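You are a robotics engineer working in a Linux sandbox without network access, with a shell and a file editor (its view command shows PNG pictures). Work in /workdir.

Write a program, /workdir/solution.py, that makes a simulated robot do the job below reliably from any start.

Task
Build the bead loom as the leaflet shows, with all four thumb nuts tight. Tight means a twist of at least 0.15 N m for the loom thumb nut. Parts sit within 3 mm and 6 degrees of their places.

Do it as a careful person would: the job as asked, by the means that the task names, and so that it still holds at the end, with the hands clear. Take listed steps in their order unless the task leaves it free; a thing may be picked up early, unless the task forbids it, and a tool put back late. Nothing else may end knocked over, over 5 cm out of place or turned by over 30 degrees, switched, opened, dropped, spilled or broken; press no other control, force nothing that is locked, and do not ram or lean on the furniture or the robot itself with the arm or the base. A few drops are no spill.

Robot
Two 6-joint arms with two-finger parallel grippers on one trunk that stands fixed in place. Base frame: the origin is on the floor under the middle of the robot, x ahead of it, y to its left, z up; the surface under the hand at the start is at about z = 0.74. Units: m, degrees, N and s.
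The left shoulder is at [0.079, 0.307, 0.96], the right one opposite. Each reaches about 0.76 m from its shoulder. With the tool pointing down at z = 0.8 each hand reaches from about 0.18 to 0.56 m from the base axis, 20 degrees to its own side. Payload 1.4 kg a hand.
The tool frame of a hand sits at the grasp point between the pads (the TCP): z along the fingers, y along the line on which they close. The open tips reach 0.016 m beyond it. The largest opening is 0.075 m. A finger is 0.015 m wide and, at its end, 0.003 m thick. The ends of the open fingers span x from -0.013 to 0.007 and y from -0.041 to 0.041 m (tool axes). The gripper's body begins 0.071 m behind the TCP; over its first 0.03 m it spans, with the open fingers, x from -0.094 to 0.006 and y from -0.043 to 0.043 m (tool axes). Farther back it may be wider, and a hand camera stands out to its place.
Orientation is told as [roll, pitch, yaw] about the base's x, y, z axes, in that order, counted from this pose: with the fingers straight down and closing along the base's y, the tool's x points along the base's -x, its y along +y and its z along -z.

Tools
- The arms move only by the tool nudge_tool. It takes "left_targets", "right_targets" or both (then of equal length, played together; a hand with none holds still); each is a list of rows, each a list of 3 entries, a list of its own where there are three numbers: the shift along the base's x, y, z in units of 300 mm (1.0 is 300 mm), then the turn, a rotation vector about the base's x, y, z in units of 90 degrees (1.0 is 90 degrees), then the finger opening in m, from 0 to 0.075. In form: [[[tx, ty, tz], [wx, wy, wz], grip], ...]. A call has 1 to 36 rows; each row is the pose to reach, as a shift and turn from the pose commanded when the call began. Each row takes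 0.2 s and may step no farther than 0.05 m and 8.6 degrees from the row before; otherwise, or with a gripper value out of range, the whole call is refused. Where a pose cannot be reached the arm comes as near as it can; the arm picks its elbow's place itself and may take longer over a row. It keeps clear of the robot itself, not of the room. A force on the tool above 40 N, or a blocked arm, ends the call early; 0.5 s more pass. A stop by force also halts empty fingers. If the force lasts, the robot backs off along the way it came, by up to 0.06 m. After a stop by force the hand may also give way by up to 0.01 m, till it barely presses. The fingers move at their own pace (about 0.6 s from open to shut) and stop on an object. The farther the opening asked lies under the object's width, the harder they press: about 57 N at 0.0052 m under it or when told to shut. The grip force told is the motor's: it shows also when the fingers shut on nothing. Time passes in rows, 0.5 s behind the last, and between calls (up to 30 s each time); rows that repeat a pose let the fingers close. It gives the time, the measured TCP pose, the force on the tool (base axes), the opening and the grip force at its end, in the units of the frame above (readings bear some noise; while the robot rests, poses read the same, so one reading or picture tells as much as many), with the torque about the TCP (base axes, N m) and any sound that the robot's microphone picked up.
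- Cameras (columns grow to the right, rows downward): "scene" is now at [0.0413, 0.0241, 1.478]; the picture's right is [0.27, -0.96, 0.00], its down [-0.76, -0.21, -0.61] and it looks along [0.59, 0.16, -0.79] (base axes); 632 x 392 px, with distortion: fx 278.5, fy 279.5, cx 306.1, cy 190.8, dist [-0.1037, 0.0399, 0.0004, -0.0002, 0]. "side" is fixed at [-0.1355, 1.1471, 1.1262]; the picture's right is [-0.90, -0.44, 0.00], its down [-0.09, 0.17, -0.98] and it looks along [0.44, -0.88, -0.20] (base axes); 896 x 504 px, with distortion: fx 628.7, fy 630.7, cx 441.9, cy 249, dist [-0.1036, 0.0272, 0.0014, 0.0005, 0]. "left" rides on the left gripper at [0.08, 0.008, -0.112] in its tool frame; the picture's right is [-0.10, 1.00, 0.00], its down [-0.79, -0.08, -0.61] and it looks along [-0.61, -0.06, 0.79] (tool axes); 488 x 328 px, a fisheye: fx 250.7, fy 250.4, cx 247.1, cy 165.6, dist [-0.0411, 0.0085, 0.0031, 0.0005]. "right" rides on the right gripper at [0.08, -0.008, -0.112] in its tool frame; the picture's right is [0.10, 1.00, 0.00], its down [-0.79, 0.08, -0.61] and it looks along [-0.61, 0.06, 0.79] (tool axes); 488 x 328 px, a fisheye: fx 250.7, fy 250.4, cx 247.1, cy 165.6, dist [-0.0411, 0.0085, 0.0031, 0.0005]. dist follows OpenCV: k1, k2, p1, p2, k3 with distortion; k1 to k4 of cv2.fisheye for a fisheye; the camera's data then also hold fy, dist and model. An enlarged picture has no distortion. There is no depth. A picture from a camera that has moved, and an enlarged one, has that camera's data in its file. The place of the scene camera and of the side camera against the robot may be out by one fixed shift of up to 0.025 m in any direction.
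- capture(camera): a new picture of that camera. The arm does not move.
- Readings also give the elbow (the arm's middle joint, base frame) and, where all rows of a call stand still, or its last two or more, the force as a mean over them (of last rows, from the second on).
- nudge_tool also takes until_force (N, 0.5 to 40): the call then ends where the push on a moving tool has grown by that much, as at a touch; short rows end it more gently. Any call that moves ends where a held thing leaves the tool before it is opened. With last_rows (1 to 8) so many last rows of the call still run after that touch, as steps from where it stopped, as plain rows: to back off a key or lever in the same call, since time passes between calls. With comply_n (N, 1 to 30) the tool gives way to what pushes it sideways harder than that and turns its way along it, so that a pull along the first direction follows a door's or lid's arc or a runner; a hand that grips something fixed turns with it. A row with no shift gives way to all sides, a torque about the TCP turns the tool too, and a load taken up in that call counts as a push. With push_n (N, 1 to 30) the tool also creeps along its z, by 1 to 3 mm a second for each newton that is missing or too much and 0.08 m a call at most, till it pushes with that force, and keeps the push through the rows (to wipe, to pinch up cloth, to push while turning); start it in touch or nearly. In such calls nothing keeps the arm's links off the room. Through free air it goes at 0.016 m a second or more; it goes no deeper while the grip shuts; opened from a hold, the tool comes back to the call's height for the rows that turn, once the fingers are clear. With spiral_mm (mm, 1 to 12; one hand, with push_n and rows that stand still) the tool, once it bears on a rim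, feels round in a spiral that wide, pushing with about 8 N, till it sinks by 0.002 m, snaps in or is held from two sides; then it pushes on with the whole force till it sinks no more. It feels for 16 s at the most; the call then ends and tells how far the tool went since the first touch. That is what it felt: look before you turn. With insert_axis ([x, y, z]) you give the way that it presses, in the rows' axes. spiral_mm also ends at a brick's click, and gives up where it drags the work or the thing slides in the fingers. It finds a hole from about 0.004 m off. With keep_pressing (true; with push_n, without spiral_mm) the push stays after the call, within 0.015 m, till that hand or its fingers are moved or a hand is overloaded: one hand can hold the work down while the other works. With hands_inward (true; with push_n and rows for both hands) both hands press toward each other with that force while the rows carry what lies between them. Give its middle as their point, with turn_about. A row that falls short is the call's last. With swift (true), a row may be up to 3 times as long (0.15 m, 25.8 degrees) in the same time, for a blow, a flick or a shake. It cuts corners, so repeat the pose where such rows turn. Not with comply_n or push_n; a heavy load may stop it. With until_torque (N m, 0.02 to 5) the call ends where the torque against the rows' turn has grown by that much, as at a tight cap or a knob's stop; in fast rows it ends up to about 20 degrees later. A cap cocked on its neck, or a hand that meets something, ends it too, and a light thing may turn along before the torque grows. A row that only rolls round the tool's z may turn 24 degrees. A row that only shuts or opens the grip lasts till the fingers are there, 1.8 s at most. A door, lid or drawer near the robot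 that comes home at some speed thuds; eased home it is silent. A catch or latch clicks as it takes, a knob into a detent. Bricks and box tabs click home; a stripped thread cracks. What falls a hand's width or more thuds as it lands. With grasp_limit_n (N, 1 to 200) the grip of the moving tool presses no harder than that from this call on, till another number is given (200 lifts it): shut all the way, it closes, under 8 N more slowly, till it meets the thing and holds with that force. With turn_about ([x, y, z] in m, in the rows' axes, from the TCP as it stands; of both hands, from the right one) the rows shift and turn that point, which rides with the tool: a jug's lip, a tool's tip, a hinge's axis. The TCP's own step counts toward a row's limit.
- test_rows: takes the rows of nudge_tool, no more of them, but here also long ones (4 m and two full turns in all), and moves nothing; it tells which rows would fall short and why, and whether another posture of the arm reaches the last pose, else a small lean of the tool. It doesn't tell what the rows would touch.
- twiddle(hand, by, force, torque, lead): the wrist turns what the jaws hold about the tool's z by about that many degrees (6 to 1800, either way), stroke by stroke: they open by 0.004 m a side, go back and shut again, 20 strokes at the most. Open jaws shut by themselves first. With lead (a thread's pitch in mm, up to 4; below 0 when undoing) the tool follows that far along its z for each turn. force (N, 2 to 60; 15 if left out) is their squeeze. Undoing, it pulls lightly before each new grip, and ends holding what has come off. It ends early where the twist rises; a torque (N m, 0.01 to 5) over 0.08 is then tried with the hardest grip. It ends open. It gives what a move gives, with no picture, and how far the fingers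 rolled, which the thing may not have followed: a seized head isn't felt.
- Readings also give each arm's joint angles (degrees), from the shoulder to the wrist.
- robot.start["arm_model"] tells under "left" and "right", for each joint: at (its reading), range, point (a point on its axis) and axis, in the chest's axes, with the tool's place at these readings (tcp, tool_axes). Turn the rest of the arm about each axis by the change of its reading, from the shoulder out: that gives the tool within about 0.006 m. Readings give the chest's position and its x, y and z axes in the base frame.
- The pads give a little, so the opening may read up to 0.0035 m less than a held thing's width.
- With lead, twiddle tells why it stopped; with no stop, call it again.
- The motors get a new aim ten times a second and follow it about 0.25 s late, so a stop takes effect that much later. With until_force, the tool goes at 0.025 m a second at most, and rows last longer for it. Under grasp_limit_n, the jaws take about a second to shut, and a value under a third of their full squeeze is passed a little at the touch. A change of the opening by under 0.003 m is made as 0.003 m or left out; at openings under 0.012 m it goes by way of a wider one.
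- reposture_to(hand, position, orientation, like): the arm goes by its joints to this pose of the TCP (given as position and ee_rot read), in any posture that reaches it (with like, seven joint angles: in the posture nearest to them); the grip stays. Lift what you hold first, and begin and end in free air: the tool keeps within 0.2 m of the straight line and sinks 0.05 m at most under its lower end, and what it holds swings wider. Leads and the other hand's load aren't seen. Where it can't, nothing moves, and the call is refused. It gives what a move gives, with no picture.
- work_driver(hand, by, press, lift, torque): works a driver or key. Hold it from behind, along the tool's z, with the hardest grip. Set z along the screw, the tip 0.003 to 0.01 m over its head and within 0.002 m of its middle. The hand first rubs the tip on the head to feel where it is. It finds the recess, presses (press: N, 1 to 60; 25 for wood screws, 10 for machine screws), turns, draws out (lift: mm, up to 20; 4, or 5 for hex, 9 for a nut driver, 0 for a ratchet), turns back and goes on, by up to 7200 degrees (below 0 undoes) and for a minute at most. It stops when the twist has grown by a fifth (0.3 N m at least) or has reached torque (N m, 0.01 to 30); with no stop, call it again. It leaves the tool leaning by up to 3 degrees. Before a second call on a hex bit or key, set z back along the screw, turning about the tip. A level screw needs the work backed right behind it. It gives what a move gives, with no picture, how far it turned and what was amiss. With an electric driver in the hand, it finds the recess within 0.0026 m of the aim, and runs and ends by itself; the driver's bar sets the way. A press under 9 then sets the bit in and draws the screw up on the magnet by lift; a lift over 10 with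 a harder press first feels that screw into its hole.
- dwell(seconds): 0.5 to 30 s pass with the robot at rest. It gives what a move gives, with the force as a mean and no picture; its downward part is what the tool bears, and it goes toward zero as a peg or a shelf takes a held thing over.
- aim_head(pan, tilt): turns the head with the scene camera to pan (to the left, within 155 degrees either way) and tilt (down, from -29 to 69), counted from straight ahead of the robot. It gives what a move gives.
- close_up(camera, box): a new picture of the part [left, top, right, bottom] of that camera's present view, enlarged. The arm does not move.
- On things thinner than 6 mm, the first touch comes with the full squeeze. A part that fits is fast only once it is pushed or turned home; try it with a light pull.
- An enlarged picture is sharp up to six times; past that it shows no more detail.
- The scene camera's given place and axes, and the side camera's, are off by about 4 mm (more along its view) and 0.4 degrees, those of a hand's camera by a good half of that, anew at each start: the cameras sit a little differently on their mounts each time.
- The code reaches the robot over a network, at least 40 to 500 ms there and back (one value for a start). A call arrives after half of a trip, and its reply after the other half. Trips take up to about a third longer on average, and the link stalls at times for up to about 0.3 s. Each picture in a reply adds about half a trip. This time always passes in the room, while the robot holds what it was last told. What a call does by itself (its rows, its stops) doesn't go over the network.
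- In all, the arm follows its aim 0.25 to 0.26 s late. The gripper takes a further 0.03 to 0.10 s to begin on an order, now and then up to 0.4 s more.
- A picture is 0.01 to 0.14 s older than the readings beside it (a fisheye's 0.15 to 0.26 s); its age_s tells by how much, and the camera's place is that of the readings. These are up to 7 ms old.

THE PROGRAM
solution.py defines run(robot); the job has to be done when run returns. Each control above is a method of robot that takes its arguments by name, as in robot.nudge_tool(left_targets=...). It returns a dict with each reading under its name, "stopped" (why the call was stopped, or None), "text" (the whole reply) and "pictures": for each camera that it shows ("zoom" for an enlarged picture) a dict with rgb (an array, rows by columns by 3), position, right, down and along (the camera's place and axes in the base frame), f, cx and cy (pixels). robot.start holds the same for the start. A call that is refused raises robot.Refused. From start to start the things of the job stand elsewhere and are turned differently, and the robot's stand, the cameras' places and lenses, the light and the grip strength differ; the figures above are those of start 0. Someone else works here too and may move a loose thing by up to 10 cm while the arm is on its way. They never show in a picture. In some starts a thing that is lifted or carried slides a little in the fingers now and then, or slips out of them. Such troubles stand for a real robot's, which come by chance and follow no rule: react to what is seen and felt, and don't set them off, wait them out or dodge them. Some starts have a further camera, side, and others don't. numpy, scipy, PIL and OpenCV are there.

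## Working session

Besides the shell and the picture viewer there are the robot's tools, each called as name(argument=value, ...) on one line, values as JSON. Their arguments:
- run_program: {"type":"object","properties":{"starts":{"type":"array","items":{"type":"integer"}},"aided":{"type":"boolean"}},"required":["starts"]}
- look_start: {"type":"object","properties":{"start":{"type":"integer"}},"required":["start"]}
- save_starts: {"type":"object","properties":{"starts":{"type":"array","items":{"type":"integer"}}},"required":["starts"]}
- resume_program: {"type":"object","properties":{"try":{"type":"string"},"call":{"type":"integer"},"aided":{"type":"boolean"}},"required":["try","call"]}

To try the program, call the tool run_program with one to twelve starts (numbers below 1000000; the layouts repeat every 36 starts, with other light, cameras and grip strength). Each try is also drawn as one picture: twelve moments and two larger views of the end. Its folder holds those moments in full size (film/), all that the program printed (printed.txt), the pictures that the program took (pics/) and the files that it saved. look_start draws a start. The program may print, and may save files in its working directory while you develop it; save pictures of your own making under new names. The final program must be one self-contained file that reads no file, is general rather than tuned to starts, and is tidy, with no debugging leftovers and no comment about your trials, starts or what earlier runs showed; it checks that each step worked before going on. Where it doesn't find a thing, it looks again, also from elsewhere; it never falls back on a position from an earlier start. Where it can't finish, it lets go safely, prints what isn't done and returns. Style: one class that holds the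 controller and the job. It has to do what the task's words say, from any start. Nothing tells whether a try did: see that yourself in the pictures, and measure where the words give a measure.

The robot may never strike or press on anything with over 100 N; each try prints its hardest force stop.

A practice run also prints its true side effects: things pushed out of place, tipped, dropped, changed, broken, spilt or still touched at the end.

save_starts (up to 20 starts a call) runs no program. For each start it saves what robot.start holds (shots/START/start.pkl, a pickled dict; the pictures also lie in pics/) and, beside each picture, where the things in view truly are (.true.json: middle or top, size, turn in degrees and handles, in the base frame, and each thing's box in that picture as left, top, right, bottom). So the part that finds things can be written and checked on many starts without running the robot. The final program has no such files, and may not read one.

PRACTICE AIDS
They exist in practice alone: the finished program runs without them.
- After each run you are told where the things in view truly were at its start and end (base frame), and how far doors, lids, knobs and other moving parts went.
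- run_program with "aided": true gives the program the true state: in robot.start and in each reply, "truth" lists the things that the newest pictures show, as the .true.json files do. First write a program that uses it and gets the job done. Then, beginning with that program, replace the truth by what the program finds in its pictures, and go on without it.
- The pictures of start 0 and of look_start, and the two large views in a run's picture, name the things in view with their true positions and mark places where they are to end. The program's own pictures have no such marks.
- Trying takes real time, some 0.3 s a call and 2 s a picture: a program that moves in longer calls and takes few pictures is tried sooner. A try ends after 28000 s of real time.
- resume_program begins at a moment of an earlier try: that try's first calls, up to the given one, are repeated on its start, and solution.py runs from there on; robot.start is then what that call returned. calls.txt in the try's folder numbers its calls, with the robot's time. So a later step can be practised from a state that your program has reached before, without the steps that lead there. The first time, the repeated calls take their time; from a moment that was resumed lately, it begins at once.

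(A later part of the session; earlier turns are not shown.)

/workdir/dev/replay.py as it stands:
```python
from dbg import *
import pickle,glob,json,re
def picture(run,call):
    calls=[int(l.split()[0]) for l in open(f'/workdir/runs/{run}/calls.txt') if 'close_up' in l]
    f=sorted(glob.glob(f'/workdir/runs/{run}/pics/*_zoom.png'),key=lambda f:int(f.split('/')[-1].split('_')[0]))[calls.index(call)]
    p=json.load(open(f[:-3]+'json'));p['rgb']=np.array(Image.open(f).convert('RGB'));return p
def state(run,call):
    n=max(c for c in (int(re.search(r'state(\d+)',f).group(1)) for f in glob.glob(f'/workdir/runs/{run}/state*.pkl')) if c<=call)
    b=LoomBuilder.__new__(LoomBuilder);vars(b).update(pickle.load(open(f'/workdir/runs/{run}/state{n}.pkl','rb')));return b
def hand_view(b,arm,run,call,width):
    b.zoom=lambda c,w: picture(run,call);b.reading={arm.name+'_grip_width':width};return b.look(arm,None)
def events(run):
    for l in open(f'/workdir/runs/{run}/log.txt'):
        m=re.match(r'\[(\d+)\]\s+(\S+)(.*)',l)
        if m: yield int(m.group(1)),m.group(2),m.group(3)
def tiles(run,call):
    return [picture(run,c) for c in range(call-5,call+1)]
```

```bash
cd /workdir && cmp solution.py tmp/final_c12b.py && echo same && wc -l solution.py && export OMP_NUM_THREADS=1 OPENBLAS_NUM_THREADS=1 && python3 tmp/v8.py 040 113 114 116 117 119 121 122 123 124 125; ls -la tmp/o.png; cat tmp/v8.py
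```

```text
same
2083 solution.py
-rw-r--r-- 1 agent agent 2143137 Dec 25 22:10 tmp/o.png
import sys;sys.path.insert(0,'dev')
from replay import *
tr=sys.argv[1];ims=[]
for s in sys.argv[2:]:
    run=f'{tr}_start{s}'
    last=[int(l.split()[0]) for l in open(f'runs/{run}/calls.txt')][-1]
    T=tiles(run,last);head=camera_pose(T[0])
    mid=find_board(overhead_view(T,head,(.5,.02))).T[:2,3]
    v=overhead_view(T,head,mid);m=colour_masks(v,find_board(v).T)['pink'];r,c=np.nonzero(without_specks(m,5));r,c=int(np.median(r)),int((np.percentile(c,5)+np.percentile(c,95))/2)
    ys=np.nonzero(without_specks(m,5))[0];r=int(np.percentile(ys,99))
    im=np.pad(v.rgb,((0,100),(0,0),(0,0)))[r-240:r+100,c-220:c+220].copy();cv2.putText(im,s,(5,335),0,.8,(255,255,0),2);ims.append(im)
while len(ims)%4: ims.append(0*ims[0])
Image.fromarray(np.vstack([np.hstack(ims[i:i+4]) for i in range(0,len(ims),4)])).save('tmp/o.png')
```

View /workdir/tmp/o.png

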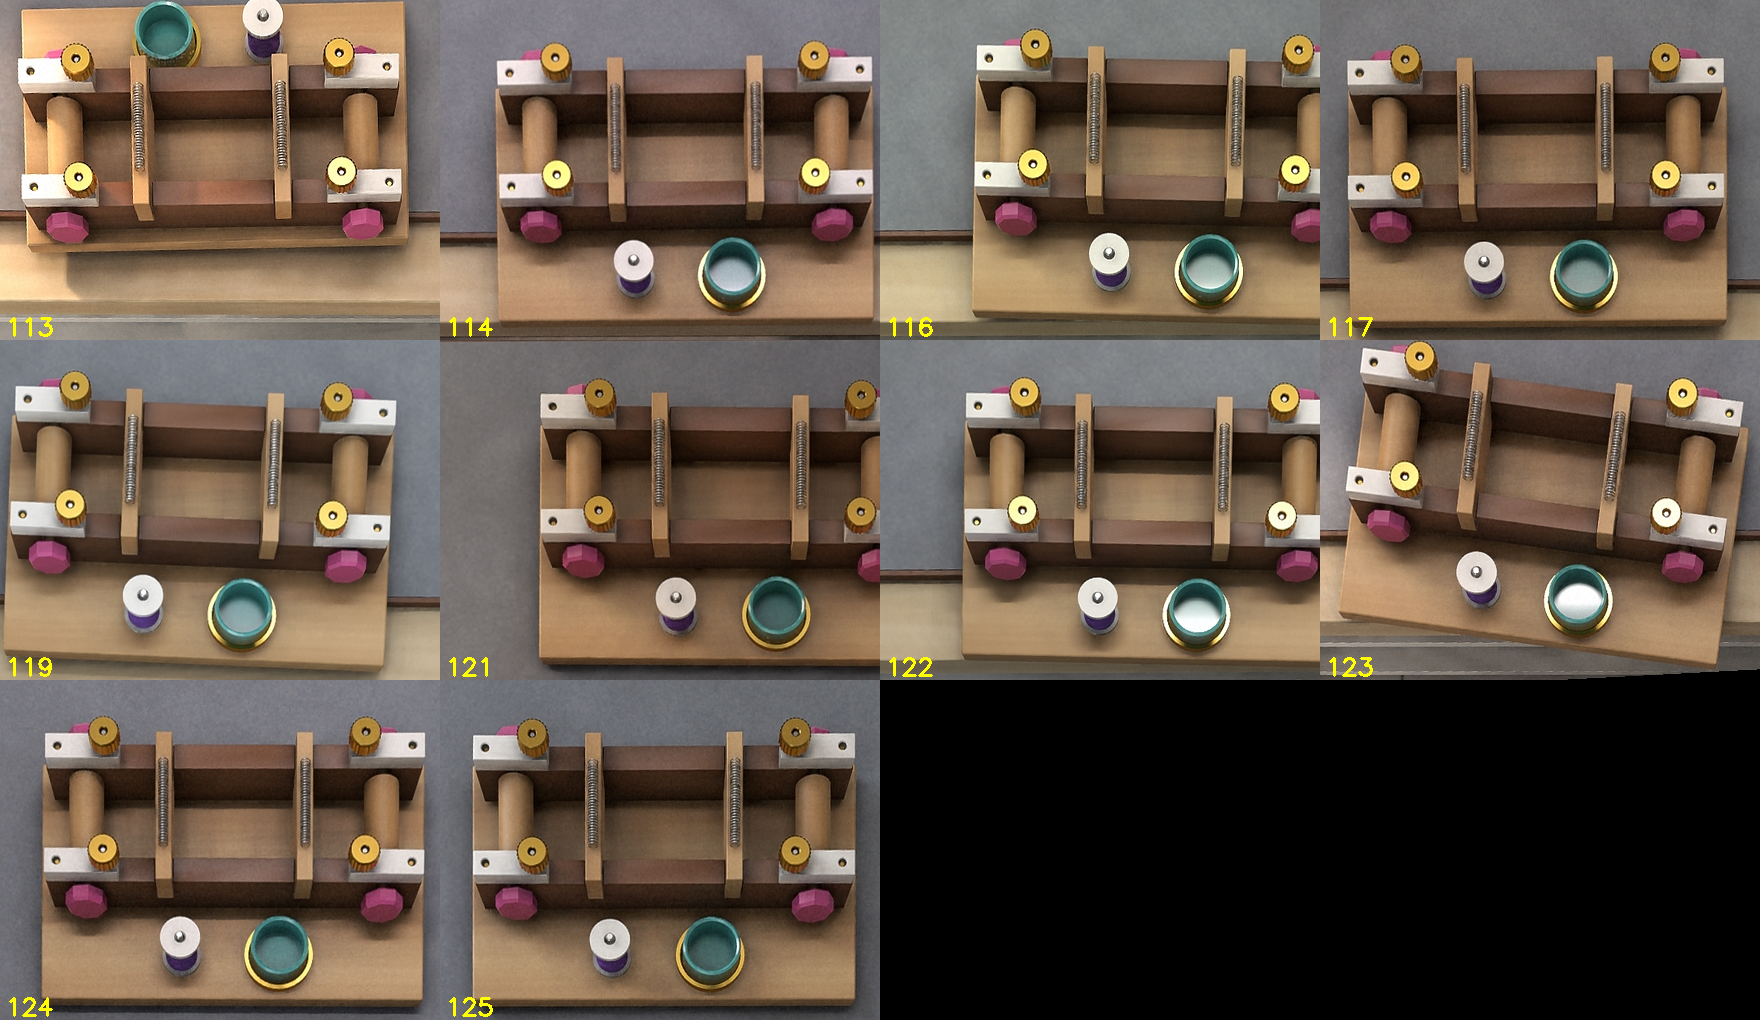

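```bash
cd /workdir && ls runs | tail -25; ls runs/040_start123; for s in 113 114 116 117 119 121 122 123 124 125; do echo "== $s"; cat runs/040_start$s/printed.txt; done
```

```text
038_start40
038_start43
038_start46
038_start56
038_start58
038_start62
038_start66
038_start70
038_start71
038_start84
038_start93
039_start29
039_start32
039_start62
039_start84
040_start113
040_start114
040_start116
040_start117
040_start119
040_start121
040_start122
040_start123
040_start124
040_start125
calls.txt
film
film.png
pics
printed.txt
solution.py
== 113
Setback: the roller does not lie as it was seen
Setback: the nut does not go into its place
Setback: the spool does not lie in the fingers as expected
Setback: the spool does not lie in the fingers as expected
Setback: the spool does not lie in the fingers as expected
Setback: the spool does not lie in the fingers as expected
Setback: the spool does not lie in the fingers as expected
Setback: the spool does not lie in the fingers as expected
Setback: the spool does not lie in the fingers as expected
The loom is built and its four nuts are tight.
== 114
Setback: the roller does not lie as it was seen
Setback: the spool does not go into its place
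The loom is built and its four nuts are tight.
== 116
Setback: the block does not lie as it was seen
The loom is built and its four nuts are tight.
== 117
Setback: the spool does not lie as it was seen
Setback: the fingers met something on their way to the block
The loom is built and its four nuts are tight.
== 119
The loom is built and its four nuts are tight.
== 121
Setback: the nut does not lie as it was seen
The loom is built and its four nuts are tight.
== 122
Setback: the loom is not where it was
The loom is built and its four nuts are tight.
== 123
Setback: the loom is not where it was
The loom is built and its four nuts are tight.
== 124
The loom is built and its four nuts are tight.
== 125
The loom is built and its four nuts are tight.
```

```bash
cd /workdir && export OMP_NUM_THREADS=1 OPENBLAS_NUM_THREADS=1 && sed -e 's/c-220:c+220/max(c-320,0):max(c-320,0)+640/' -e 's/%4/%2/' -e 's/i+4/i+2/' -e 's/len(ims),4/len(ims),2/' -e 's#tmp/o.png#tmp/o2.png#' -e 's/(0,100),(0,0),(0,0)/(0,100),(0,200),(0,0)/' tmp/v8.py > tmp/v9.py && python3 tmp/v9.py 040 116 121 123 113; for s in 113 114 116 117 119 121 122 123 124 125; do cmp solution.py runs/040_start$s/solution.py; done; echo checked; grep -nE "open\(|import |np\.load|imread|pickle|truth" solution.py
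```

```text
checked
9:from types import SimpleNamespace as Record
11:import cv2
12:import numpy as np
13:from numpy.linalg import inv, norm
14:from scipy.ndimage import distance_transform_edt, gaussian_filter1d
15:from scipy.optimize import least_squares
16:from scipy.spatial import ConvexHull
17:from scipy.spatial.distance import cdist
18:from scipy.spatial.transform import Rotation
```

View /workdir/tmp/o2.png

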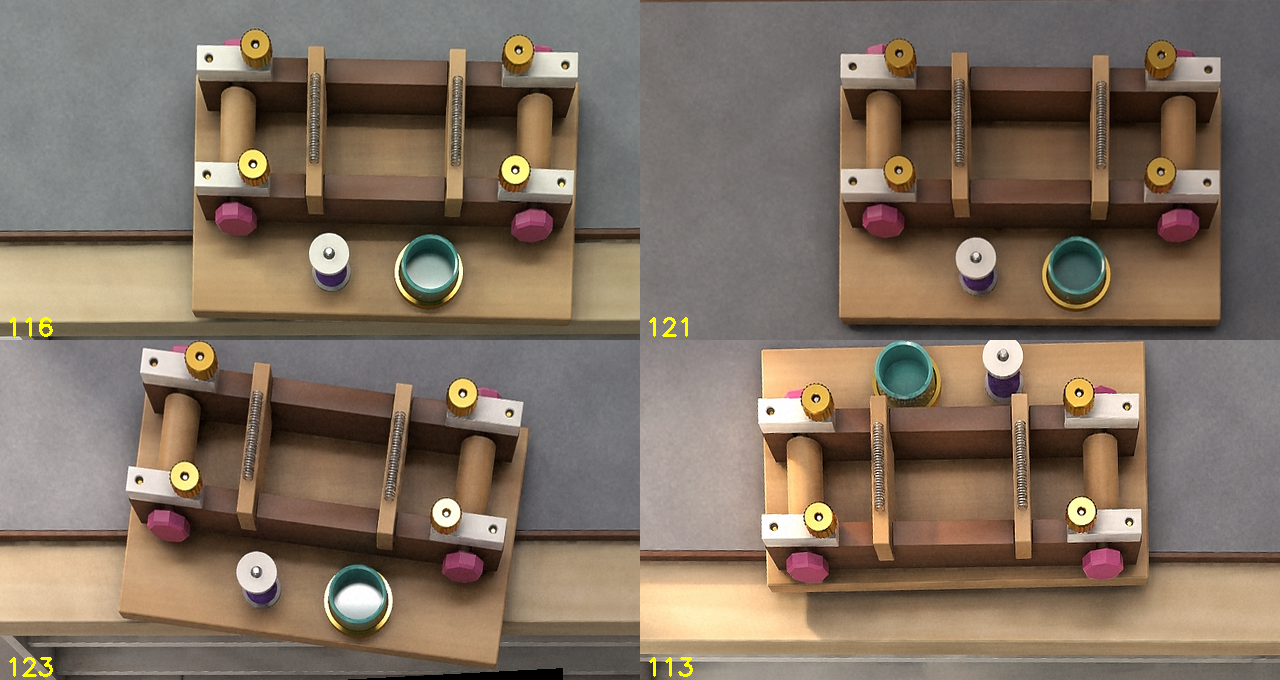

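View /workdir/runs/040_start123/film.png

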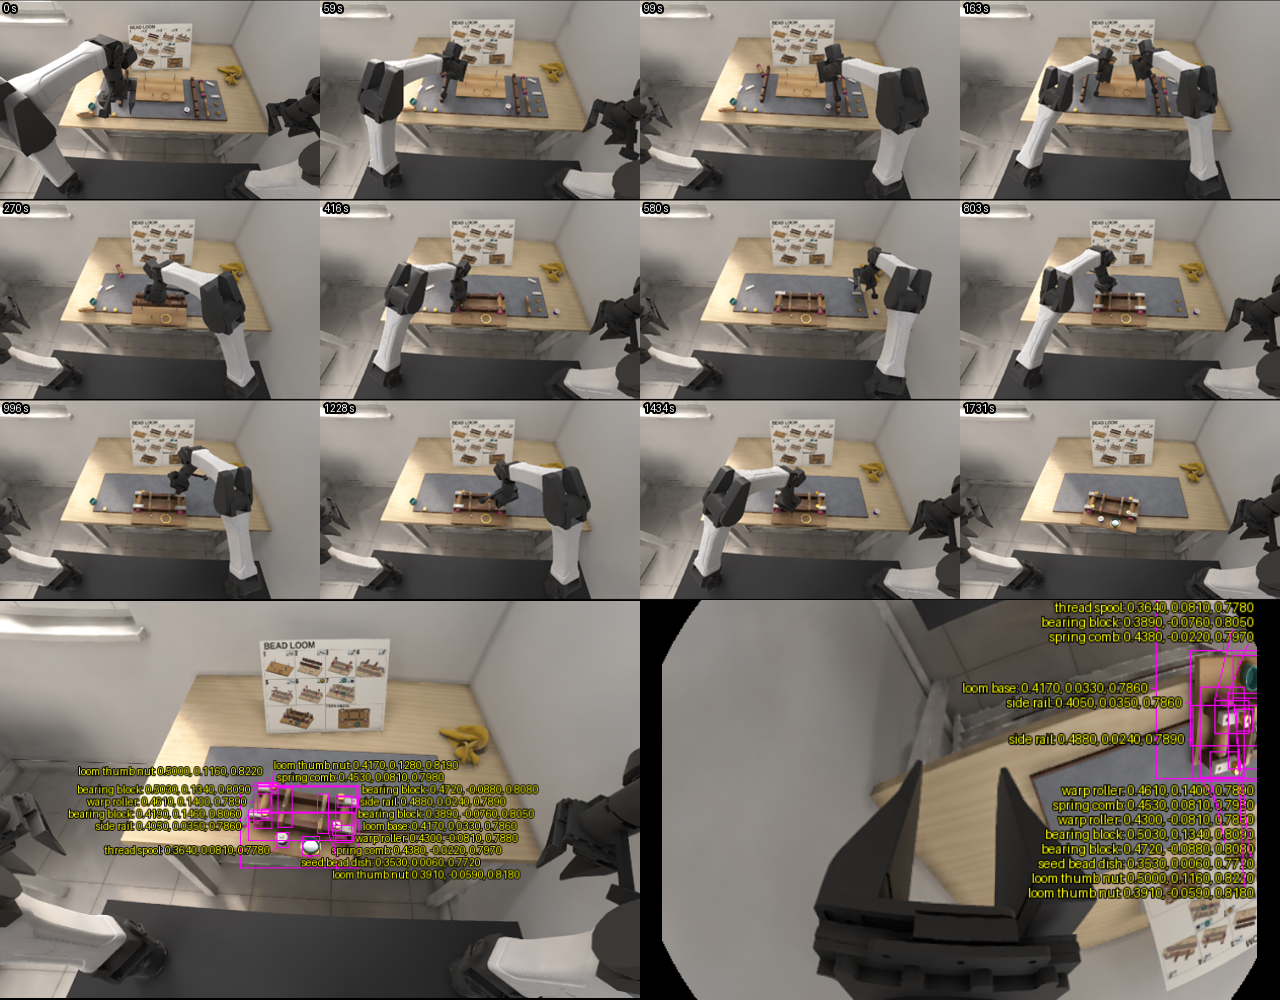

